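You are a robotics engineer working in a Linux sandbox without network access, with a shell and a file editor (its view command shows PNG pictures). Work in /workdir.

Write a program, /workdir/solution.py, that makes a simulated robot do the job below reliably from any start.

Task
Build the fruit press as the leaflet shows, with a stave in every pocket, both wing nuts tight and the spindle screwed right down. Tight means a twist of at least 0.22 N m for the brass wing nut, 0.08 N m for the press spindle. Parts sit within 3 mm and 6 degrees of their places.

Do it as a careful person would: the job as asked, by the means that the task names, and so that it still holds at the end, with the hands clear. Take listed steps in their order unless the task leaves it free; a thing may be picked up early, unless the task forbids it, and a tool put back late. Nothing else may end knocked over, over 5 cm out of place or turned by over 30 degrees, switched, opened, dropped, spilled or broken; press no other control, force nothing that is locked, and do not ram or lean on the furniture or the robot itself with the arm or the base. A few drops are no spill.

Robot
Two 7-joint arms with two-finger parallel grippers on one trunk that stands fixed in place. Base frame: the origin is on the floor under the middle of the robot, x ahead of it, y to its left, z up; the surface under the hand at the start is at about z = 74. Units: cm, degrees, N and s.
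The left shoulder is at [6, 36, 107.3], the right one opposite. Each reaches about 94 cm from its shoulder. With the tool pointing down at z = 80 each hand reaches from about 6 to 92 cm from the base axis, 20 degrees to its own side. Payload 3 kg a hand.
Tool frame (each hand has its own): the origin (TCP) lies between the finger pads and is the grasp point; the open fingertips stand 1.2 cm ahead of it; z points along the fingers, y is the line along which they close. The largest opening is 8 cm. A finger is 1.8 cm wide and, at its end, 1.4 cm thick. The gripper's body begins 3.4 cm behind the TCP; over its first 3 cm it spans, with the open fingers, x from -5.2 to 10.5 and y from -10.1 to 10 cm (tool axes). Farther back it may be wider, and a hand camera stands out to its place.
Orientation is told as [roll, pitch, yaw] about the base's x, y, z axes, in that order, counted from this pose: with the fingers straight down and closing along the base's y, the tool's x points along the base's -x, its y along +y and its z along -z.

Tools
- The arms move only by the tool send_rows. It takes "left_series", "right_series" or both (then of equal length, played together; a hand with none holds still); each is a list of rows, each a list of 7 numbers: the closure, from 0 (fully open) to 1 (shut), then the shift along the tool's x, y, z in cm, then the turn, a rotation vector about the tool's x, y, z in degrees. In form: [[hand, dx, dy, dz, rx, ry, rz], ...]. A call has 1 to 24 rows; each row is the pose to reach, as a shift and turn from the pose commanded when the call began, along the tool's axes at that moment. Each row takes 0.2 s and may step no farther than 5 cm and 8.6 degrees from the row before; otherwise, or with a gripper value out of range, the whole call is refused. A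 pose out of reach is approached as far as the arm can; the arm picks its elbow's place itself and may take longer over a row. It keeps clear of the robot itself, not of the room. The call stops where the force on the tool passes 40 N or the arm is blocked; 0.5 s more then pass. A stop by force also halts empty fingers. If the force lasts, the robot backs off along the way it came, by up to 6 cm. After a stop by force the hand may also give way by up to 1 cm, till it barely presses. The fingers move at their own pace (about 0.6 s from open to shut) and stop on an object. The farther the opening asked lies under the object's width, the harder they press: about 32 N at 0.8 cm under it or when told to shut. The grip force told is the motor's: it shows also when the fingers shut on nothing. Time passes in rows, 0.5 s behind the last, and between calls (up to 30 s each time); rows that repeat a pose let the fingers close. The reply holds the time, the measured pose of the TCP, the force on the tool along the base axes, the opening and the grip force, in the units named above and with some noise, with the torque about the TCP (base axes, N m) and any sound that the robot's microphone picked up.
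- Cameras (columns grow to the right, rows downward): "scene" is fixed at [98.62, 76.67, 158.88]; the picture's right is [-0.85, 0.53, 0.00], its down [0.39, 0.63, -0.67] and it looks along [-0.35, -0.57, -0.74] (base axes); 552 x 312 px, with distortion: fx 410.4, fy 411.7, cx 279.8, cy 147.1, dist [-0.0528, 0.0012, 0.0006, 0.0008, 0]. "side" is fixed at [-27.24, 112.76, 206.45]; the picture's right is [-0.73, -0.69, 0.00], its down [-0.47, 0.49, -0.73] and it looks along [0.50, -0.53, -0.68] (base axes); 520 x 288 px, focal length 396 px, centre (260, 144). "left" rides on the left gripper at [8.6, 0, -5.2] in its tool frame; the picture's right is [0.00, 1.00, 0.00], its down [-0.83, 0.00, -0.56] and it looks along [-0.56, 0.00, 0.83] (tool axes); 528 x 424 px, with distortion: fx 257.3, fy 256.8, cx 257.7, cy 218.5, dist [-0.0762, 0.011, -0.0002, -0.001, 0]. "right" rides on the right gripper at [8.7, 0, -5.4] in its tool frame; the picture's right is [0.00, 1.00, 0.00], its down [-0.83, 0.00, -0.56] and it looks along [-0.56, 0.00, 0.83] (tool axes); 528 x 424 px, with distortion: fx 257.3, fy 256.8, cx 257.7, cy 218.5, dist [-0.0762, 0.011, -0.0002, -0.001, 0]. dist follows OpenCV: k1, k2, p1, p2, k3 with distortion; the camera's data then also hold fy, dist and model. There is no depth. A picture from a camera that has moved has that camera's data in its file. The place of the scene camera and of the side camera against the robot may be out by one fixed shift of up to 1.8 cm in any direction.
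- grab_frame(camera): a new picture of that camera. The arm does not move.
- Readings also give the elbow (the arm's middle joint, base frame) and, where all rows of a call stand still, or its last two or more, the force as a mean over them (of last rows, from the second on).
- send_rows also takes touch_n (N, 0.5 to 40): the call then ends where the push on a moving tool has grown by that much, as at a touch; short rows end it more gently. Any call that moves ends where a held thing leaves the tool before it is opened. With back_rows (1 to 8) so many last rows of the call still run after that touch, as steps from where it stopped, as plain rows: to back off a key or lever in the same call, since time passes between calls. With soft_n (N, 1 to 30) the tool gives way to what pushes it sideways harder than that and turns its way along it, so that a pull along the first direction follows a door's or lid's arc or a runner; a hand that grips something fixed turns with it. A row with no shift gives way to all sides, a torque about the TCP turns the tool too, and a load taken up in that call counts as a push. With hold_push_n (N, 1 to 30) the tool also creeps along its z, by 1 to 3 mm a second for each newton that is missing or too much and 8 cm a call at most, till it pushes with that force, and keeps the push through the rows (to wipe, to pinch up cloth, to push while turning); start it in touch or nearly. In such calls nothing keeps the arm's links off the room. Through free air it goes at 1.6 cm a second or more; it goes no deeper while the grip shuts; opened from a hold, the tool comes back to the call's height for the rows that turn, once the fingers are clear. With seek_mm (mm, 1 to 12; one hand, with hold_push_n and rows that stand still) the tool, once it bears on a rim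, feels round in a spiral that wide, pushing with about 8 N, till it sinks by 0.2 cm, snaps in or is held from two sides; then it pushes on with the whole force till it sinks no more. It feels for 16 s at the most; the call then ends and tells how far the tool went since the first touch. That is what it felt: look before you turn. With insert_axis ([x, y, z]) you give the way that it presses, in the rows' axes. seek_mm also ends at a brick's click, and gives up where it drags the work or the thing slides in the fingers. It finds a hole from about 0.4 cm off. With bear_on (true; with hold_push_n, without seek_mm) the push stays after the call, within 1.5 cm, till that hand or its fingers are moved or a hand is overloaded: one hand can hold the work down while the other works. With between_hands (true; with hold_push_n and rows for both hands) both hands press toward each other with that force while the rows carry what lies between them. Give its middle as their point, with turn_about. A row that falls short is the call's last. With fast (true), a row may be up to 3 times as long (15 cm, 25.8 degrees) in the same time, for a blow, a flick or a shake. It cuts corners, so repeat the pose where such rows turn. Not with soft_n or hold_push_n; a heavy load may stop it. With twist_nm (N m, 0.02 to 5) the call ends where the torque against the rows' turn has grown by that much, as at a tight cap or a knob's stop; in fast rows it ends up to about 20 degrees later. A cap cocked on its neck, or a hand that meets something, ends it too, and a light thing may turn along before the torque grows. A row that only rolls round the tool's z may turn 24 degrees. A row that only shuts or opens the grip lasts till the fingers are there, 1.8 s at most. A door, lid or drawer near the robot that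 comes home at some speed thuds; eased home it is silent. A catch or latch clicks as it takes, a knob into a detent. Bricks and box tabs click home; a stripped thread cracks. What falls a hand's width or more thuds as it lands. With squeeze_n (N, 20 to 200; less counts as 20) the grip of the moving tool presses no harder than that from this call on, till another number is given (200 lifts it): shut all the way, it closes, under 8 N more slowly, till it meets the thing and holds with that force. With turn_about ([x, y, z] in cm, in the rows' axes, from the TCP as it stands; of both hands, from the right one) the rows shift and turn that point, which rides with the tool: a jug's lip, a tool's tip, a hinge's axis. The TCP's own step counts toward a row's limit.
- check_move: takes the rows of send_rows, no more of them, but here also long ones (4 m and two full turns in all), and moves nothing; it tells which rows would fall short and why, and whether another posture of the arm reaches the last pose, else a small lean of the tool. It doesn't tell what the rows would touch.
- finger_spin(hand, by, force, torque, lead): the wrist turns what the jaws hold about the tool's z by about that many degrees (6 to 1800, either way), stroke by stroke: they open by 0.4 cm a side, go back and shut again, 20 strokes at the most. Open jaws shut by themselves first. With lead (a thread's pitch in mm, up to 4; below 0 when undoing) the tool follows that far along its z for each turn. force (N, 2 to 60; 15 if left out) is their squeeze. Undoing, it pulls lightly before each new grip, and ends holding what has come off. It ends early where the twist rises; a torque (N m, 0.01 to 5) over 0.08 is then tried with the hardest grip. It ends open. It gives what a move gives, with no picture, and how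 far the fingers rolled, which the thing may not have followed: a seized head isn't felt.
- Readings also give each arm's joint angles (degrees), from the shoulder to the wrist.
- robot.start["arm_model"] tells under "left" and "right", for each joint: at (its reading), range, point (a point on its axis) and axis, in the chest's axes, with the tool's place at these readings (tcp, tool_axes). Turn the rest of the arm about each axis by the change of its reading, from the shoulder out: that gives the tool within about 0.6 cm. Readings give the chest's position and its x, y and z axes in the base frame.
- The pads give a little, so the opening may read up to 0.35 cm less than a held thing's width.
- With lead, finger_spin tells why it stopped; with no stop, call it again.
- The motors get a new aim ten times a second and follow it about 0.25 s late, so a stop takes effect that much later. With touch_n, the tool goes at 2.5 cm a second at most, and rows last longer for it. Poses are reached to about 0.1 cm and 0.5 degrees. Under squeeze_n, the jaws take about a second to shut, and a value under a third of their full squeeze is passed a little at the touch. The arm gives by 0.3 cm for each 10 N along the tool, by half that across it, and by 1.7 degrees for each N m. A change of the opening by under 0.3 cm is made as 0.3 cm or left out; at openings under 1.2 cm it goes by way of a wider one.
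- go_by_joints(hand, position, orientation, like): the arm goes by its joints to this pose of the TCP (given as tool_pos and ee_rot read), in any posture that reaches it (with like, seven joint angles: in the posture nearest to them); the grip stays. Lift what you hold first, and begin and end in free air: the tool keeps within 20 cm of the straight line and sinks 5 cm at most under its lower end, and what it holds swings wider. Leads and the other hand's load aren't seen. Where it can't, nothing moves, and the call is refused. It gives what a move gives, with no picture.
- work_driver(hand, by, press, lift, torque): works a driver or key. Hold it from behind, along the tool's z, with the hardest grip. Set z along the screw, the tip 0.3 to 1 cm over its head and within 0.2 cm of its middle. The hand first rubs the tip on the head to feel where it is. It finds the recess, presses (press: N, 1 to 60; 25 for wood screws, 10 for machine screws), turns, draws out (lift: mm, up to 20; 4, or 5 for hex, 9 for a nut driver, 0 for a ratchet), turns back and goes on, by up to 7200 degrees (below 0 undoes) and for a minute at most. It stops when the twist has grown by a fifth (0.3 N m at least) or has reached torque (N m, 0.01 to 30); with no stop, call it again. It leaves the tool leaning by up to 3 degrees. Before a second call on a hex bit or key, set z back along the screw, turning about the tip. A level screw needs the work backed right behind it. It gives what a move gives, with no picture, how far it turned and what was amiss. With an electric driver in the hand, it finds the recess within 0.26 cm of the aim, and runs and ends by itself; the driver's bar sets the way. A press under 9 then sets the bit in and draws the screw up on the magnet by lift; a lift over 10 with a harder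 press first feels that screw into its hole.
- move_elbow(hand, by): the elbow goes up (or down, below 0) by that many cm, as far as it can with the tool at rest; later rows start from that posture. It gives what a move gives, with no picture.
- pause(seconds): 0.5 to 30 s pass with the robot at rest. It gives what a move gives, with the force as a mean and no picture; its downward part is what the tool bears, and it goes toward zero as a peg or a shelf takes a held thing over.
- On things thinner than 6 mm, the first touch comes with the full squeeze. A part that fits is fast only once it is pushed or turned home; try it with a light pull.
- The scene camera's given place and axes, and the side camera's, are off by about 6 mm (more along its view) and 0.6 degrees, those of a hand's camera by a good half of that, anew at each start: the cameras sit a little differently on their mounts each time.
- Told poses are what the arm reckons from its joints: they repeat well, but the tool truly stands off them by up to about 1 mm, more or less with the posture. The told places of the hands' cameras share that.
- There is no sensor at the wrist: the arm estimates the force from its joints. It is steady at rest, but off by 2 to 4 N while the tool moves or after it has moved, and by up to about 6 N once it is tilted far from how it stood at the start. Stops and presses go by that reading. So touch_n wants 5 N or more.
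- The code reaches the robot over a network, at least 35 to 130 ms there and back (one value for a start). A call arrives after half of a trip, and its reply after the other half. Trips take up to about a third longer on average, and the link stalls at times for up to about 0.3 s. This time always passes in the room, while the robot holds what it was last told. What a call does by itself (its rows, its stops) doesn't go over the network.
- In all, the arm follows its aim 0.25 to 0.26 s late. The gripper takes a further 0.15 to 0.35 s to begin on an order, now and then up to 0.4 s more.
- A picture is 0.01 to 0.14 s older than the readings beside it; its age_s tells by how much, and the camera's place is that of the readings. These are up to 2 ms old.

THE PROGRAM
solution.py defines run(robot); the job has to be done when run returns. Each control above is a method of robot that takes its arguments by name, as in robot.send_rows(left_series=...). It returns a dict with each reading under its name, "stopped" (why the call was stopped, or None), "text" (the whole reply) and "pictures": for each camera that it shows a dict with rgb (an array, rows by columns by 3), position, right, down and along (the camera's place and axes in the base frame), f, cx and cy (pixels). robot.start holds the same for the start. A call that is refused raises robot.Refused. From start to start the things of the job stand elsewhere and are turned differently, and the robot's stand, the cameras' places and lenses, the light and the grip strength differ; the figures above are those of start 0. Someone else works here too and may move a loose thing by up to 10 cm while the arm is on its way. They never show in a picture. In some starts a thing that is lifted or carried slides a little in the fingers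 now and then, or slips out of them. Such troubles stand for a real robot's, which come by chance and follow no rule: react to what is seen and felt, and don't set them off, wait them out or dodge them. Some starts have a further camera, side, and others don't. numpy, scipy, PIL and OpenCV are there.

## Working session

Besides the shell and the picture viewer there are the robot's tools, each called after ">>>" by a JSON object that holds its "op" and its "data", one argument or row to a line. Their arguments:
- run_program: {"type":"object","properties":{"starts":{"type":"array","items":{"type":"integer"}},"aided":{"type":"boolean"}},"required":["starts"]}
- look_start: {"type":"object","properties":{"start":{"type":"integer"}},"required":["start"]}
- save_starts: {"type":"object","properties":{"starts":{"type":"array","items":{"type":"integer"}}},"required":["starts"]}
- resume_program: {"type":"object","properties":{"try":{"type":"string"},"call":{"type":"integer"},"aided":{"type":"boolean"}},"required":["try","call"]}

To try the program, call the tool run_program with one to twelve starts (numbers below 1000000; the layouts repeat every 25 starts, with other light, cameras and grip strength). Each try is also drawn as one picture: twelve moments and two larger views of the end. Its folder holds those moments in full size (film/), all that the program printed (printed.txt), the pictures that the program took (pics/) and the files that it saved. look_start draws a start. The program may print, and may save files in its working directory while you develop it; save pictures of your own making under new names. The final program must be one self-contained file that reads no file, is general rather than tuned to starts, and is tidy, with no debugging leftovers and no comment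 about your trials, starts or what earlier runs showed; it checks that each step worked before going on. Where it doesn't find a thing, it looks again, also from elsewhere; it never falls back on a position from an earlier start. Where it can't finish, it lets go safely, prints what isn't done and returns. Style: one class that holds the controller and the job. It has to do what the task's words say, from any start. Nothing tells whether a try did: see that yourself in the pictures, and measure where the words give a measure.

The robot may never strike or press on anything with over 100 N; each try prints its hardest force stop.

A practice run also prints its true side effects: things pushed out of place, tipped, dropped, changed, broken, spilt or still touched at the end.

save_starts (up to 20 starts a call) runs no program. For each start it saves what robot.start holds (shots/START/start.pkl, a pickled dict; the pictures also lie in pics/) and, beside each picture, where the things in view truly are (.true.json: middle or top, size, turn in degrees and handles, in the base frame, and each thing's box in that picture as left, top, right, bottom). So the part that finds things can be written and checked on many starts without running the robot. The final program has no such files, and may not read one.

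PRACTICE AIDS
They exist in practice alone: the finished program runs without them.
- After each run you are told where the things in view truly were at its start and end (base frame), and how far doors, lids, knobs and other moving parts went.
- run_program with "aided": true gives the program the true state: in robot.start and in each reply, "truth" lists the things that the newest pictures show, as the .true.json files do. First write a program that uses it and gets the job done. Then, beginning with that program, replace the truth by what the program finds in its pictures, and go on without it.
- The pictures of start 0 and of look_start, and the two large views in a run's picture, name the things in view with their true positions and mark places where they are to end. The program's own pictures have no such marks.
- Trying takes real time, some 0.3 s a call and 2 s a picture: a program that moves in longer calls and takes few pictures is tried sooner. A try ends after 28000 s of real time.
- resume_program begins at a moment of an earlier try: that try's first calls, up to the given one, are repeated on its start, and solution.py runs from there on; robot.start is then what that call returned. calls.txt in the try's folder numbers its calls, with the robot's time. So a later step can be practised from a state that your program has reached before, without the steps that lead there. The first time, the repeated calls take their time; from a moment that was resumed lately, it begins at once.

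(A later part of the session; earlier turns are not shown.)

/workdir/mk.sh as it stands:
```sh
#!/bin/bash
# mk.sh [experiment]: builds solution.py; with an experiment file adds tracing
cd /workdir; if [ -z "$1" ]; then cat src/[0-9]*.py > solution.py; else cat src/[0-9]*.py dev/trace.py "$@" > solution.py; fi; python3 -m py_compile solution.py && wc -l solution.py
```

```bash
cd /workdir; cat src/7_*.py
```

```text
    # ------------------------------------------------------------ handling

    def plan(self, name, goals, grasps=None, pose=None, terrain=None):
        """The easiest way to take a thing from its pose to one of the goals, or None."""
        thing, terrain = self.things[name], terrain or self.terrain(name)
        pose = thing.pose if pose is None else pose
        picks = [(grasp.cost + awkwardness(hand, pose @ grasp.tool, grasp.opening, terrain), hand, grasp)
                 for hand in SHOULDERS for grasp in grasps or grasps_of(thing.kind)]
        best = SimpleNamespace(cost=math.inf)
        for cost, hand, grasp in sorted(picks, key=lambda pick: pick[0]):
            if cost >= best.cost:
                break
            for goal in goals:
                total = cost + awkwardness(hand, goal @ grasp.tool, grasp.width + 0.7, terrain)
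                if total < best.cost:
                    best = SimpleNamespace(cost=total, hand=hand, grasp=grasp, goal=goal)
        return best if best.cost < math.inf else None

    def takeable(self, name, terrain):
        thing = self.things[name]
        return any(awkwardness(hand, thing.pose @ grasp.tool, grasp.opening, terrain) < math.inf
                   for grasp in grasps_of(thing.kind) for hand in SHOULDERS)

    def take(self, name, plan):
        """Looks at the thing from just above its grasp, grips it and, unless it sits on its thread, lifts it."""
        thing, hand, grasp = self.things[name], plan.hand, plan.grasp
        self.opening[hand] = 8.0
        self.travel(hand, raised(thing.pose @ grasp.tool, 6.5))
        self.confirm("rack" if thing.carrier == "rack" else name, self.look(hand))
        tool = thing.pose @ grasp.tool
        self.grip(hand, grasp.opening)
        if self.move(hand, raised(tool, 3), 1.8) or self.lower(hand, tool, 10, 0.5) > 0.3:
            self.move(hand, raised(tool, 7))
            grasp.cost, thing.misses = grasp.cost + 2, thing.misses + 1
            raise RuntimeError(f"the hand met something above the {name}")
        self.settle(hand, tool, within=0.07)
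        if abs(self.grip(hand, 0) - grasp.width + 0.1) > 0.35:
            self.grip(hand, grasp.opening)
            self.move(hand, raised(tool, 7))
            thing.misses += 1
            self.lose(name, f"the fingers missed the {name}")
        hold = inverse(self.tool(hand)) @ thing.pose
        hold[1, 3] = inverse(grasp.tool)[1, 3]
        seated, thing.carrier = self.fitted(name), None
        self.load = SimpleNamespace(name=name, hand=hand, hold=hold, grasp=grasp)
        if not seated:
            self.move(hand, raised(tool, 2.5), 0.8)

    def let_go(self, rise=4.0):
        """Opens the fingers a little and takes the hand straight up."""
        load, self.load = self.load, None
        self.things[load.name].pose = self.tool(load.hand) @ load.hold
        self.grip(load.hand, self.gap(load.hand) + 0.8)
        self.move(load.hand, raised(self.aim[load.hand], rise), 1.5)

    def free_spots(self, name, terrain):
        """Poses on the table with room for a thing, the handiest first."""
        thing = self.things[name]
        rest = resting(thing.kind, thing.pose)
        points = transform(rest, SOLIDS[thing.kind])[:, :2]
        middle = (points.min(0) + points.max(0)) / 2
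        radius = np.linalg.norm(points - middle, axis=1).max()
        spots = np.array([(x, y) for x in np.arange(self.front + radius + 2, 88, 4.0)
                          for y in np.arange(self.sides[0] + radius, self.sides[1] - radius, 4.0)])
        room = terrain.distance[cells(spots)] - radius
        stretch = np.hypot(spots[:, 0] - SHOULDERS["left"][0], abs(spots[:, 1]) - SHOULDERS["left"][1])
        cost = 4 * np.maximum(8 - room, 0) + 4 * np.maximum(stretch - 70, 0) + np.linalg.norm(spots - middle, axis=1)
        turns = range(0, 360 if lean_of(rest) > 30 else max(1, SYMMETRY.get(thing.kind, 360)), 45)
        return [upright(*spots[k], 0, turn) @ upright(*-middle) @ rest
                for k in np.argsort(cost) if room[k] > 1.5 and stretch[k] < 78 for turn in turns]

    def set_down(self, goal):
        """Puts the load on the table."""
        hand = self.load.hand
        self.travel(hand, raised(goal @ inverse(self.load.hold), 2.0))
        self.lower(hand, raised(goal @ inverse(self.load.hold), -0.8), 6)
        name = self.load.name
        self.let_go()
        self.things[name].pose = goal

    def put_back(self):
        """Puts the load where it was taken from; it has to be found anew after that."""
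        if self.load:
            thing = self.things[self.load.name]
            self.set_down(thing.pose)
            thing.lost = True

    def fetch(self, name, goals, grasps=None):
        """Takes a thing so that it can be brought to one of the goals, and returns that goal.

        Where no such hold can be had, it first moves the thing to a better place.
        """
        if self.load and self.load.name == name and (self.load.grasp.fits or not grasps):
            terrain, release = self.terrain(), inverse(self.load.hold)
            costs = [awkwardness(self.load.hand, goal @ release, self.load.grasp.width + 0.7, terrain) for goal in goals]
            if min(costs) < math.inf:
                return goals[np.argmin(costs)]
        self.put_back()
        if self.things[name].lost:
            raise RuntimeError(f"the {name} has to be found first")
        if not self.things[name].carrier and not self.takeable(name, self.terrain(name)):
            self.drag_clear(name)
        plan = self.plan(name, goals, grasps)
        if plan is None and self.bring_near(name, goals, grasps):
            plan = self.plan(name, goals, grasps)
        if plan is None:
            self.lose(name, f"the {name} can't be reached")
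        self.take(name, plan)
        return plan.goal

    def bring_near(self, name, goals, grasps, later=None):
        """Moves a thing to where it can be taken to a goal, with the table as it is or will be later; tells whether it could."""
        now, choices = self.terrain(name), []
        for count, spot in enumerate(self.free_spots(name, later or now)[:800] if self.takeable(name, now) else ()):
            onward = self.plan(name, goals or [spot], grasps, spot, later or now)
            plan = onward and self.plan(name, [spot], terrain=now)
            if plan:
                choices.append((plan.cost + onward.cost + count / 60, count, plan))
            if choices and count > choices[0][1] + 40:
                break
        if choices:
            plan = min(choices)[2]
            self.take(name, plan)
            self.set_down(plan.goal)
        return bool(choices)

    def presses(self, name, terrain):
        """The ways to set shut fingers on top of a thing, as pairs of hand and pose, the easiest first."""
        thing, presses = self.things[name], []
        points = transform(thing.pose, SOLIDS[thing.kind])
        for k, z in enumerate({"stave": (STAVE / 2, 1.2, STAVE - 1.2), "spindle": (HANDLE - 1,)}.get(thing.kind, (1,))):
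            spot = transform(thing.pose, UP * z)
            spot[2] = points[np.linalg.norm(points[:, :2] - spot[:2], axis=1) < 1.2, 2].max(initial=0)
            for hand, yaw, pitch in itertools.product(SHOULDERS, range(0, 360, 15), (0, 20, 35, -15)):
                tool = tool_at(spot + UP * (heading(abs(pitch)) @ (1.2, 0.9, 0)), yaw, pitch)
                presses.append((min(k, 1) + abs(pitch) / 15 + awkwardness(hand, tool, 0.0, terrain), hand, tool))
        return [press[1:] for press in sorted(presses, key=lambda press: press[0]) if press[0] < math.inf]

    def plan_drag(self, name):
        """A hand, its pose on top of a thing, and a free shift to where the thing can be taken; or None."""
        thing, terrain = self.things[name], self.terrain(name)
        points, presses = transform(thing.pose, SOLIDS[thing.kind]), self.presses(name, terrain)

        def clashes(shift):
            x, y, z = (points + shift).T
            return ((terrain.slim[cells(points + shift)] > z + 0.3) | (x < self.front + 1) | (y < self.sides[0]) | (y > self.sides[1])).sum()

        best, choice = math.inf, None
        for length, angle in itertools.product(range(4, 26, 3), range(0, 360, 15)):
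            way = np.arange(length + 1)[:, None] * heading(angle)
            if length / 3 >= best or max(map(clashes, way)) > clashes(way[0]):
                continue
            plans = [self.plan(name, [pose], pose=pose, terrain=terrain) for pose in (frame(shift) @ thing.pose for shift in way[[-3, -1]])]
            cost = length / 3 + max(plan.cost if plan else math.inf for plan in plans)
            for hand, tool in presses if cost < best else ():
                if all(awkwardness(hand, frame(shift) @ tool, 0.0, terrain) < math.inf for shift in way):
                    best, choice = cost, (hand, tool, way[-1])
                    break
        return choice

    def drag_clear(self, name):
        """Drags a thing that no grasp reaches out into the open."""
        plan = self.plan_drag(name)
        if plan is None:
            raise RuntimeError(f"the {name} is boxed in")
        hand, tool, shift = plan
        self.travel(hand, raised(tool, 1.5))
        self.grip(hand, 0)
        if self.lower(hand, raised(tool, -0.7), 6, 0.1) < 1.4:
            self.move(hand, frame(shift) @ self.aim[hand], 0.6, free=False, hold_push_n=8)
            self.shift(name, frame((self.tool(hand) - tool)[:3, 3] * (1, 1, 0)) @ self.things[name].pose)
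        self.aim[hand] = self.tool(hand)
        self.move(hand, raised(self.aim[hand], 4), 1.5)
        self.grip(hand, 8)
        if not self.inspect(name, 3):
            self.lose(name, f"the {name} did not follow the fingers")

    def present(self, base, seat, height, aside=(0, 0, 0)):
        """Brings the load above its seat in the base's frame, and measures both the load and the base from there."""
        hand, pose = self.load.hand, self.things[base].pose
        above, stands = raised(pose @ seat @ inverse(self.load.hold), height), []
        outward = heading(yaw_of(above) + 180)
        for side in (1, -1, 0):
            tool = frame(side * pose[:3, :3] @ aside) @ above
            beyond = (transform(tool, CAMERA) - pose[:3, 3]) @ outward
            stands.append(frame(outward * max(0.0, 7 - beyond) * (base == "pan")) @ tool)
        self.travel(hand, next((tool for tool in stands if slack(hand, tool) > 0.5), above))
        view = self.look(hand)
        if not self.measure_load(view):
            raise RuntimeError(f"the {self.load.name} is not seen in the fingers")
        self.confirm(base, view)

    def insert(self, goal, depth, force):
        """Lowers the load into a close fit of that depth; tells whether it went in, and draws it back if not.

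        A load that meets the rim too early hangs that much lower in the fingers than was thought.
        """
        load, tool = self.load, goal @ inverse(self.load.hold)
        self.travel(load.hand, raised(tool, depth + 2.2))
        self.settle(load.hand, raised(tool, depth + 1.0), load.hold[2, 3])
        left = self.lower(load.hand, raised(tool, -0.3), force) - 0.3
        kind = self.things[load.name].kind
        if left <= (0.3 if kind == "hoop" else min(0.8, depth / 2)):
            return True
        if kind == "stave" and 0.25 < left - depth < 1.5:
            load.hold = inverse(tool) @ raised(goal, depth - left)
        self.move(load.hand, raised(self.aim[load.hand], max(0.0, depth - left) + 1.0), 0.5, free=False)
        return False
```

```bash
cd /workdir; cat src/8_*.py src/9_*.py; cat dev/trace.py dev/x4.py dev/x7.py
```

```text
    # ------------------------------------------------------------ the job

    def pan_room(self, pose, terrain):
        outline = SOLIDS["pan"][SOLIDS["pan"][:, 2] == 0][::6]
        points = transform(pose, outline)
        return terrain.distance[cells(points)].min(), points[:, 0].min() - self.front

    def workplace(self, cleared=()):
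        """The easiest slide of the pan to where the left hand reaches every pocket, the right hand both posts, and the
        loose parts can still be taken; those named are to be cleared out of its way. None if there is no such slide."""
        pan, others, with_pan = self.things["pan"].pose, self.terrain("pan", *cleared), self.terrain(*cleared)

        def cost(pose):
            posts = transform(pose, [(POST, 0, 0), (-POST, 0, 0)])
            right = np.linalg.norm((posts - SHOULDERS["right"])[:, :2], axis=1).max()
            left = np.linalg.norm((pose[:3, 3] - SHOULDERS["left"])[:2]) + POCKET_RADIUS
            room, edge = self.pan_room(pose, others)
            if max(right, left) > 78.5 or edge < 0.5:
                return math.inf
            return (0.4 * max(0, right - 73) ** 2 + 0.4 * max(0, left - 73) ** 2 + 0.5 * max(0, 6 - room) ** 2 + max(0, 3 - edge) ** 2
                    + 0.25 * apart(pose, pan) + abs(wrapped(yaw_of(pose) - yaw_of(pan))) / 20 + 3 * (pose is not pan))

        goals = [pan] + [nudged(pan, np.r_[dx, dy, 0, 0, 0, turn])
                         for dx in range(-26, 5, 2) for dy in range(-16, 13, 2) for turn in range(-90, 91, 15)]
        costs, tight = np.array([cost(goal) for goal in goals]), min(1.5, self.pan_room(pan, others)[0] - 0.2)
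        holds = [(grasp.cost + awkwardness(hand, pan @ grasp.tool, grasp.opening, with_pan), hand, grasp)
                 for hand in SHOULDERS for grasp in grasps_of("pan")]
        holds = sorted((hold for hold in holds if hold[0] < math.inf), key=lambda hold: hold[0])
        loose = [name for name in SEATS if not self.things[name].carrier and name not in cleared and self.takeable(name, self.terrain("pan", name))]
        for k in np.argsort(costs)[:min(400, (costs < 40).sum())]:
            way = [between(pan, goals[k], share) for share in np.linspace(0, 1, 16)]
            if min(self.pan_room(pose, others)[0] for pose in way) < tight:
                continue
            hold = next((hold for hold in holds if all(awkwardness(hold[1], pose @ hold[2].tool, 6.0, others) < 5 for pose in way[::3])), None)
            if k and not hold:
                continue
            moved = SimpleNamespace(kind="pan", pose=goals[k])
            blocked = next((name for name in loose if not self.takeable(name, terrain_of(self.known("pan", name, *cleared) + [moved]))), None)
            if not blocked:
                return SimpleNamespace(hold=hold if k else None, goal=goals[k], way=way, cost=costs[k])
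            loose.sort(key=lambda name: name != blocked)
        return None

    def draw_pan_in(self):
        """Pulls the pan by the near side of its wall, when it is too far off for a hand to get in between its posts."""
        pan, others, with_pan, pulls = self.things["pan"].pose, self.terrain("pan"), self.terrain(), []
        for angle in range(15, 360, 30):
            goal = pan @ frame(5 * heading(angle))
            for hand in SHOULDERS:
                for yaw in (angle + 90, angle - 90):
                    grasp = SimpleNamespace(tool=tool_at(6.0 * heading(angle) + (PAN_RIM - 0.05) * UP, yaw), opening=5.0)
                    cost = awkwardness(hand, pan @ grasp.tool, grasp.opening, with_pan) + max(0.0, 3 - self.pan_room(goal, others)[0])
                    pulls.append((cost - slack(hand, goal @ grasp.tool) / 4, hand, grasp, goal))
        cost, hand, grasp, goal = min(pulls, key=lambda pull: pull[0])
        if cost == math.inf:
            raise RuntimeError("the pan can't be reached")
        self.slide_pan(hand, grasp, goal, 0.0)

    def place_pan(self):
        """Takes the pan towards its workplace; tells whether it stood there already."""
        if not self.takeable("pan", self.terrain()):
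            self.draw_pan_in()
        plan = self.workplace()
        if plan is None or plan.cost > 20:
            small = ("first nut", "second nut", "spindle")
            plan = self.workplace(small) or plan
            if plan is None:
                raise RuntimeError("there is no place for the pan that both hands reach")
            swept = [SimpleNamespace(kind="pan", pose=pose) for pose in plan.way]
            distance = terrain_of(swept).distance
            for name in small:
                if distance[cells(transform(self.things[name].pose, SOLIDS[self.things[name].kind]))].min() < 4:
                    self.calibrate("right")
                    if not self.bring_near(name, None, None, terrain_of(self.known(name) + swept)):
                        raise RuntimeError(f"the {name} is in the pan's way")
        if plan.hold:
            self.slide_pan(*plan.hold[1:], plan.goal, 8.0)
        return not plan.hold

    def slide_pan(self, hand, grasp, goal, opening):
        """Slides the pan with the fingers spread in its well or shut on its wall, taking much of its weight off the table."""
        pan = self.things["pan"]
        self.opening[hand] = 8.0
        self.travel(hand, raised(pan.pose @ grasp.tool, 13))
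        if not self.fit_pan([self.look(hand)], (0.3, 0.3, 0.7, 0.3, 0.3, 0.3)):
            self.lose("pan", "the pan is not where it was seen")
        self.opening[hand] = grasp.opening
        self.settle(hand, raised(pan.pose @ grasp.tool, 12))
        self.move(hand, raised(pan.pose @ grasp.tool, 3))
        if self.lower(hand, pan.pose @ grasp.tool, 10, 0.5) > 0.3:
            self.move(hand, raised(self.aim[hand], 12))
            self.lose("pan", "the hand met something above the pan")
        self.grip(hand, opening)
        self.move(hand, raised(self.aim[hand], 0.6), 0.3, free=False)
        steps = math.ceil(max(apart(pan.pose, goal) / 0.8, abs(wrapped(yaw_of(goal) - yaw_of(pan.pose))) / 3))
        hold = inverse(pan.pose) @ self.aim[hand]
        self.follow(hand, [between(pan.pose, goal, k / steps) @ hold for k in range(1, steps + 1)], free=False)
        self.move(hand, raised(self.aim[hand], -0.6), 0.3, free=False)
        moved = self.tool(hand) @ inverse(grasp.tool)
        self.shift("pan", upright(*moved[:2, 3], TABLE, yaw_of(moved)))
        self.grip(hand, grasp.opening)
        self.move(hand, raised(self.aim[hand], 13))
        self.find("pan")

    def prepare_pan(self):
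        """Slides the pan into reach, calibrates the cameras on it and measures the other things anew."""
        for _ in range(3):
            if self.place_pan():
                break
        for hand in SHOULDERS:
            self.calibrate(hand)
        for name in ("beam", "hoop", "rack", "plate", "drain"):
            self.measure(name, self.first_views)
        for name in ("block", "first nut", "second nut", "spindle"):
            if not self.inspect(name, 2):
                self.find(name)

    def seats(self, name):
        return [self.things["pan"].pose @ seat for seat in SEATS[name]]

    def terrain_at(self, name):
        """The table as it will be at a part's turn, with the parts before it in the press and the spindle in its block."""
        before = list(SEATS)[:list(SEATS).index(name)]
        things = self.known(name, *before) + [SimpleNamespace(kind=self.things[part].kind, pose=self.seats(part)[0]) for part in before]
        if name != "spindle" and lean_of(self.things["spindle"].pose) > 45:
            things += [SimpleNamespace(kind="spindle", pose=pose) for pose in self.block_seats(HUB_BOTTOM)[:12:2]]
        return terrain_of(things)

    def block_seats(self, depth):
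        return [self.things["block"].pose @ upright(z=BLOCK_TOP - depth, yaw=yaw) for yaw in range(0, 360, 15)]

    def lay_out(self):
        """While there is still room, moves each part that the growing press would box in, and stands the spindle up."""
        self.put_back()
        for name in 2 * ("first nut", "second nut", "spindle") + ("beam", "plate", "hoop"):
            thing, later = self.things[name], self.terrain_at(name)
            plan = self.plan(name, self.seats(name), fitting_grasps(thing.kind), terrain=later)
            if plan or thing.kind not in THREADS and self.takeable(name, later):
                continue
            if name != "spindle":
                self.bring_near(name, self.seats(name), fitting_grasps(thing.kind), later)
            elif self.takeable(name, self.terrain(name)):
                self.stand_spindle(later)

    def stand(self, name, base, goals, depth, full_depth):
        """Stands a part in a hole of the base: sets its foot in, lets it slide down the open fingers and draws them back."""
        kind, holder = self.things[name].kind, self.things[base]
        seat = inverse(holder.pose) @ self.fetch(name, goals)
        hand = self.load.hand
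        for x, y in SEARCH:
            self.present(base, seat, depth + 3)
            if self.insert(holder.pose @ seat @ upright(0.15 * x, 0.15 * y), depth, 6):
                self.load = None
                self.note(name, kind, raised(holder.pose @ seat, depth - full_depth), base)
                self.grip(hand, 5.0)
                if lean_of(self.aim[hand]) > 10:
                    self.move(hand, frame(-4.5 * heading(bearing(self.aim[hand][:3, 2]))) @ self.aim[hand], 0.4)
                return self.move(hand, raised(self.aim[hand], 6))
        raise RuntimeError(f"the {name} does not go into the {base}")

    def stand_spindle(self, later):
        """Stands the spindle in its block so that it can later be taken by its top."""
        goals = [goal for goal, rest in zip(self.block_seats(2.0), self.block_seats(HUB_BOTTOM))
                 if self.plan("spindle", self.seats("spindle"), fitting_grasps("spindle"), rest, later)]
        self.stand("spindle", "block", goals, 2.0, HUB_BOTTOM)
        if not self.inspect("spindle", 2):
            self.lose("spindle", "the spindle does not stand in its block")

    def choose_stave(self, name):
        """Gives the name to the loose stave that is easiest to have; tells whether that one can go straight into its pocket."""
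        self.put_back()
        loose = sorted((thing for thing in self.known() if thing.kind == "stave" and thing.carrier != "pan"), key=lambda thing: thing.misses)
        strays = [thing for thing in loose if not thing.carrier]
        for thing in strays:
            if self.gap_to(["pan"], transform(thing.pose, SOLIDS["stave"])) < 1:
                self.bring_near(thing.name, None, None)
        ready = next((thing for thing in loose if self.plan(thing.name, self.seats(name), fitting_grasps("stave"))), None)
        named = self.things[name]
        chosen = ready or max(strays, key=lambda thing: self.takeable(thing.name, self.terrain(thing.name)), default=named)
        named.name, chosen.name = chosen.name, name
        self.things.update({thing.name: thing for thing in (named, chosen)})
        return bool(ready)

    def ready_stave(self, name):
        """Sees to it that the stave of that name stands upright: when only fallen ones are left, one is stood in the rack."""
        held = self.load and self.load.name == name
        if self.load.grasp.fits if held else self.fitted(name) or self.choose_stave(name):
            return
        if not held and not self.things[name].lost and not self.inspect(name, 3):
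            self.lose(name, f"the {name} is not where it was seen")
        depth, others = 1.2, [thing.name for thing in self.known(name) if thing.kind == "stave"]
        goals = [raised(pose, RACK_TOP - RACK_FLOOR - depth) @ flip for base, pose in self.homes(name)
                 if base == "rack" and self.gap_to(others, pose[None, :3, 3]) > 2 for flip in STAVE_FLIPS]
        self.stand(name, "rack", goals, depth, RACK_TOP - RACK_FLOOR)
        if not self.find(name) or not self.things[name].carrier:
            raise RuntimeError(f"the {name} does not stand in the rack")

    def fit_part(self, name):
        """Fetches a part, lowers it into its seat and lets go; where it lands on a rim, it tries a little aside."""
        pan, kind = self.things["pan"], self.things[name].kind
        if kind == "stave":
            self.ready_stave(name)
        if self.fitted(name):
            return
        height, depth, force = {"drain": (5, PAN_RIM - PAN_FLOOR, 8), "stave": (14, PAN_RIM - PAN_FLOOR, 8), "hoop": (7, HOOP_LIP, 8),
                                "plate": (12, 7.0, 8), "beam": (6, POST_TIP - POST_SHOULDER, 12)}[kind]
        seat = inverse(pan.pose) @ self.fetch(name, self.seats(name), fitting_grasps(kind))
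        hand, aside = self.load.hand, (0, -8, 0) if kind == "beam" else 3 / POCKET_RADIUS * seat[:3, 3] * (1, 1, 0)
        for x, y in SEARCH:
            self.present("pan", seat, height, aside)
            if self.insert(pan.pose @ seat @ upright(0.12 * x, 0.12 * y), depth, force):
                self.let_go()
                self.note(name, kind, pan.pose @ seat, "pan")
                if not self.shown_at(name, pan.pose @ seat, [self.look(hand)])[1]:
                    self.lose(name, f"the {name} is not seen in its place")
                return
        raise RuntimeError(f"the {name} does not go in")

    def right_nut(self, name):
        """Takes a nut that lies on its side by the tips of its wings, and tips it so far that it settles on its foot."""
        goals = [raised(spot @ frame(axes=rotation((-78, 0, 0))), 0.4) for spot in self.free_spots(name, self.terrain(name))[:80]]
        goal = self.fetch(name, goals)
        self.travel(self.load.hand, goal @ inverse(self.load.hold))
        self.let_go()
        if not self.find(name) or lean_of(self.things[name].pose) > 30:
            raise RuntimeError(f"the {name} does not stand on its foot")

    def fasten(self, name):
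        thing = self.things[name]
        if name == "spindle" and (not self.load.grasp.fits if self.load else lean_of(thing.pose) > 45):
            self.stand_spindle(self.terrain(name))
        elif not self.load and not thing.lost and lean_of(thing.pose) > 30:
            self.right_nut(name)
        self.screw_down(name, self.start_thread(name))

    def start_thread(self, name):
        """Sets a threaded part on its mate and turns it under a light push till it has caught; returns the hand."""
        thing, pan, start = self.things[name], self.things["pan"], SEATS[name][0]
        seated, depth = self.fitted(name), THREADS[thing.kind].depth
        self.fetch(name, self.seats(name), fitting_grasps(thing.kind))
        hand = self.load.hand
        if seated and self.has_caught(name, thing.pose):
            return hand
        seat = start @ upright(yaw=140 - wrist_of(hand, pan.pose @ start @ inverse(self.load.hold))[1])
        for x, y in SEARCH:
            self.present("pan", seat, depth + 3.5)
            if self.insert(pan.pose @ seat @ upright(0.12 * x, 0.12 * y), depth, 6):
                self.roll(hand, 250, 15, hold_push_n=5)
                self.aim[hand] = self.tool(hand)
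                if self.has_caught(name, pan.pose @ start):
                    return hand
        raise RuntimeError(f"the thread of the {name} does not catch")

    def has_caught(self, name, place):
        """Pulls lightly at a threaded part: if it holds, it is noted at that place, and if not, it is lifted off."""
        hand, kind = self.load.hand, self.things[name].kind
        self.send(hand, [np.eye(4)] * 2)
        if self.move(hand, raised(self.aim[hand], 1.0), 0.1, free=False, touch_n=9):
            yaw, self.load = yaw_of(self.tool(hand) @ self.load.hold), None
            self.note(name, kind, upright(*place[:3, 3], yaw), "pan")
            return True
        self.move(hand, raised(self.aim[hand], THREADS[kind].depth + 1), 0.5, free=False)
        return False

    def screw_down(self, name, hand):
        """Turns a part half a turn at a time till it holds its twist; between strokes the fingers rise over its handle."""
        thing = self.things[name]
        grasp, thread = grasps_of(thing.kind)[0], THREADS[thing.kind]

        def check(sound, trouble):
            if not sound:
                self.grip(hand, 4.5)
                self.move(hand, raised(self.aim[hand], 5))
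                self.things["pan"].lost = True
                self.lose(name, trouble)

        for _ in range(30):
            stroke = 20 + (wrist_of(hand, thing.pose @ grasp.tool)[1] - STROKE_END - 20) % 180
            self.grip(hand, 4.5)
            if thread.rise:
                self.move(hand, raised(self.aim[hand], thread.rise))
            self.roll(hand, wrist_of(hand, self.aim[hand])[1] - STROKE_END - stroke)
            self.settle(hand, tool_at(transform(thing.pose, grasp.tool[:3, 3]), yaw_of(self.aim[hand])), within=0.08)
            check(abs(self.grip(hand, 0) - grasp.width + 0.1) < 0.4, f"the fingers missed the {name}")
            snug = self.roll(hand, stroke, 10, twist_nm=0.33)
            sunk = thread.pitch * (stroke + STROKE_END - wrist_of(hand, self.tool(hand))[1]) / 360
            thing.pose = upright(*thing.pose[:2, 3], max(TABLE + thread.home, thing.pose[2, 3] - sunk), yaw_of(self.tool(hand)))
            check("force on the tool" not in self.reading["text"], f"the {name} pushed the hand aside")
            for _ in range(5 * snug):
                twist = self.try_twist(hand)
                thing.pose = upright(*thing.pose[:3, 3], yaw_of(self.tool(hand)))
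                if twist > thread.twist:
                    check(thing.pose[2, 3] - TABLE - thread.home < 3 * thread.pitch, f"the {name} is tight before it is down")
                    return self.move(hand, raised(self.aim[hand], 5))
                self.grip(hand, 0)
        raise RuntimeError(f"the {name} does not get tight")

    def try_twist(self, hand):
        """Turns on a little and opens the fingers; the fall of the torque and the arm's springing back both tell the twist that was held."""
        self.roll(hand, 6, 2)
        torque, wound = self.reading[hand + "_torque"][2], self.tool(hand)
        self.grip(hand, 4.5)
        return (torque - self.reading[hand + "_torque"][2] + rotvec(inverse(wound) @ self.tool(hand))[2] / ARM_GIVE) / 2

    def attempt(self, step, *arguments):
        """Does a step; after a mishap it finds again what was lost and starts the step anew. Tells whether it worked."""
        for tries in range(9):
            try:
                for hand in SHOULDERS:
                    if self.swivel(hand) > 75:
                        self.park(hand)
                if tries % 4 == 3:
                    self.put_back()
                for name in [name for name, thing in self.things.items() if thing.lost and tries]:
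                    self.find(name)
                step(*arguments)
                return True
            except (RuntimeError, self.robot.Refused) as trouble:
                print(f"Trouble: {trouble}.")
        return False

    def withdraw(self):
        self.put_back()
        for hand in SHOULDERS:
            self.park(hand)

    def build(self):
        ready = all(self.attempt(step) for step in (self.survey, self.prepare_pan, self.lay_out))
        undone = list(SEATS)
        while ready and undone and self.attempt(self.fasten if self.things[undone[0]].kind in THREADS else self.fit_part, undone[0]):
            print(f"The {undone.pop(0)} is in place.")
        self.attempt(self.withdraw)
        print(f"Not done: {', '.join(undone)}." if undone else "The press is built.")


def run(robot):
    PressBuilder(robot).build()

# ======== dev only: tracing
import pickle as _pk, time as _time, traceback as _tb
np.set_printoptions(precision=2,suppress=True,linewidth=170)
def _x(p): return None if p is None else np.r_[p[:3,3],yaw_of(p),lean_of(p)].round(2)
_N=[0]; _C=[0]
import builtins as _bi
_LOG=[]
def print(*a):
    if not _LOG: _LOG.append(open('log.txt','w'))
    _bi.print(*a,file=_LOG[0],flush=True)
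class _Rob:
    def __init__(s,r): s._r=r; s.start=r.start; s.Refused=r.Refused; s.pic=None; s.truth=None; s.drop=None; s.last=r.start
    def __getattr__(s,n):
        f=getattr(s._r,n)
        def g(**k):
            if n=='send_rows' and s.drop is not None:
                key=[x for x in k if x.endswith('_series')][0]; rows=k[key]
                if rows[0][0]==1 and any(abs(v)>1e-6 for v in rows[-1][1:4]):
                    if len(rows)>s.drop:
                        w=s.last[key.replace('series','finger_gap')]
                        k[key]=[[1-(w+.5)/8 if i>=s.drop-1 else 1]+r[1:] for i,r in enumerate(rows[:s.drop+2])]; s.drop=None
                        f(**k); o=f(**{key:[[1,0,0,0,0,0,0]]}); _C[0]+=2; print('   INJECTED DROP')
                        o['stopped']='x'; o['text']='the held thing left the tool'; s.last=o; return o
                    s.drop-=len(rows)
            o=f(**k); _C[0]+=1; s.last=o
            if n=='grab_frame': s.pic=o['pictures'][k['camera']]; s.truth=o.get('truth')
            ex=[x for x in o['text'].split('\n') if not x.startswith(('left_','right_','clock','chest','left joints','right joints','stops so far'))]
            if n not in('grab_frame','check_move') and ex and not('touch_n' in k and len(ex)==1 and 'as much as was asked' in ex[0]): print('      !!',_C[0],n,[e[:260] for e in ex])
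            return o
        return g
def _wrap(name,fmt):
    f=getattr(PressBuilder,name,None)
    if f is None: return
    def g(s,*a,**k):
        r=f(s,*a,**k); print(fmt(s,r,*a,**k)); return r
    setattr(PressBuilder,name,g)
_look=PressBuilder.look
def _lk(s,hand):
    v=_look(s,hand); _N[0]+=1
    _pk.dump({'pic':s.robot.pic,'read':{k:x for k,x in s.reading.items() if k!='pictures'},'truth':s.robot.truth,'mount':s.lens[hand].mount,'place':s.lens[hand].place,'hue':s.lens[hand].table_hue,'things':s.things,'load':s.load,'front':s.front},open(f'v{_N[0]:03d}_{hand}.pkl','wb'))
    return v
PressBuilder.look=_lk
_fit=fit
def fit(*a,**k):
    r=_fit(*a,**k); print(f'     v{_N[0]} fit share {r[1]:.2f} moved',r[0][:3,3]-a[2][:3,3],rotvec(r[0]@inverse(a[2])),'' if r[2] is None else r[2]); return r
def _st(s,h): l=s.reading; return f"c{_C[0]} t{l['clock']} {h[0]} {_x(s.tool(h))} F{l.get(h+'_mean force',l[h+'_contact_force'])} M{l[h+'_torque']} gap {l[h+'_finger_gap']}"
_wrap('lower',lambda s,r,h,p,*a,**k:f"    lower left {r:.2f} err {s.tool(h)[:2,3]-p[:2,3]} {rotvec(s.tool(h)@inverse(p))} "+_st(s,h)+(' stop' if s.reading['stopped'] else ''))
_wrap('take',lambda s,r,n,p:f"  took {n} cost {p.cost:.1f} at {_x(s.things[n].pose)} "+_st(s,p.hand))
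_wrap('measure_load',lambda s,r,v:f"    hold {s.load.hold[:3,3]} {rotvec(s.load.hold@frame(axes=TOOL_DOWN))}")
_wrap('fit_pan',lambda s,r,*a:f"    pan {r} {_x(s.things['pan'].pose)}")
def _save(b,tag): _pk.dump({k:v for k,v in b.__dict__.items() if k not in('robot','reading')},open(f'state_{tag}.pkl','wb')); print('== STATE',tag,'after call',_C[0])
def _truth(b,w=''):
    for t in b.robot.grab_frame(camera='scene').get('truth') or []:
        if w in t['name']: print('   T',t['name'],t['centre'],t['yaw'],t['tilt'],t['foot_top_z'])
def _load(robot,path):
    b=PressBuilder.__new__(PressBuilder); b.robot=_Rob(robot); b.reading=robot.start; b.__dict__.update(_pk.load(open(path,'rb')))
    for t in b.things.values():
        t.misses=getattr(t,'misses',0)
    return b
_wrap('roll',lambda s,r,h,a,*x,**k:f"    roll {a:.0f} -> {wrist_of(h,s.tool(h))[1]:.0f} "+_st(s,h)+(' STOP' if r else ''))
_att=PressBuilder.attempt
def _attempt(s,step,*a):
    print('=====',step.__name__,a,'c',_C[0],'t',s.reading['clock'],'v',_N[0])
    r=_att(s,step,*a); _save(s,step.__name__+''.join(a).replace(' ','')); return r
PressBuilder.attempt=_attempt
def _end():
    _LOG[0].flush()
    L=open('log.txt').read().split('\n')
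    for l in L:
        if l.startswith(('Trouble','Not done','The press','Traceback')): _bi.print(l[:150])
_tw=PressBuilder.try_twist
def _twist(s,h):
    g=s.grip; R=[]
    def gg(hh,o): R.extend([s.reading[h+'_torque'][2],s.tool(h)]); return g(hh,o)
    s.grip=gg; r=_tw(s,h); del s.grip
    print(f"    twist {r:.2f} drop {R[0]-s.reading[h+'_torque'][2]:.2f} spring {rotvec(inverse(R[1])@s.tool(h))[2]/1.7:.2f}"); return r
PressBuilder.try_twist=_twist
_wrap('shown_at',lambda s,r,n,h,v:f"    shown_at {n} {r[1]:.2f} colour {colour_share(v,s.things[n].kind,r[0],s.cover(h,n)):.2f}")
_wrap('plan_drag',lambda s,r,n:f"  DRAG {n} at {_x(s.things[n].pose)} "+(f"{r[0]} {_x(r[1])} {r[2]}" if r else 'NONE'))
_gr=PressBuilder.grip
def _grip(s,h,o):
    r=_gr(s,h,o)
    if o==0: print(f"    grip {r}")
    return r
PressBuilder.grip=_grip
def run(robot):
    try: PressBuilder(_Rob(robot)).build()
    except Exception: print(_tb.format_exc())
    _end()
def run(robot):
    b=PressBuilder(_Rob(robot)); rg=np.random.default_rng(int(robot.start['pictures']['left']['rgb'].sum())%100000)
    todo={f'stave {k}':int(rg.integers(8,14)) for k in rg.choice(12,2,replace=False)+1}
    for n in rg.choice(['drain','hoop','plate','beam','first nut','second nut','spindle'],2,replace=False): todo[str(n)]=int(rg.integers(10,14) if 'nut' in n else rg.integers(7,12))
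    stroke=[int(rg.integers(2,45))]
    print('PLAN',todo,stroke); _bi.print('PLAN',todo,stroke); tk=PressBuilder.take; rl=PressBuilder.roll
    def take(s,n,p):
        if n in todo and not s.fitted(n) and (n!='spindle' or p.grasp.fits or rg.random()<.5): s.robot.drop=todo.pop(n)
        return tk(s,n,p)
    def roll(s,h,a,*x,**k):
        r=rl(s,h,a,*x,**k)
        if 'twist_nm' in k:
            stroke[0]-=1
            if stroke[0]==0: s.reading=dict(s.reading,text='force on the tool')
        return r
    PressBuilder.take=take; PressBuilder.roll=roll
    try: b.build()
    except Exception: print(_tb.format_exc())
    _end()
```

```bash
cd /workdir; ./mk.sh dev/x4.py; rm -rf tmp/src_044; cp -r src tmp/src_044; du -sh runs; df -h . | tail -1
```

```text
1904 solution.py
6.6G	runs
/dev/vda        252G  8.1G   74G  10% /
```

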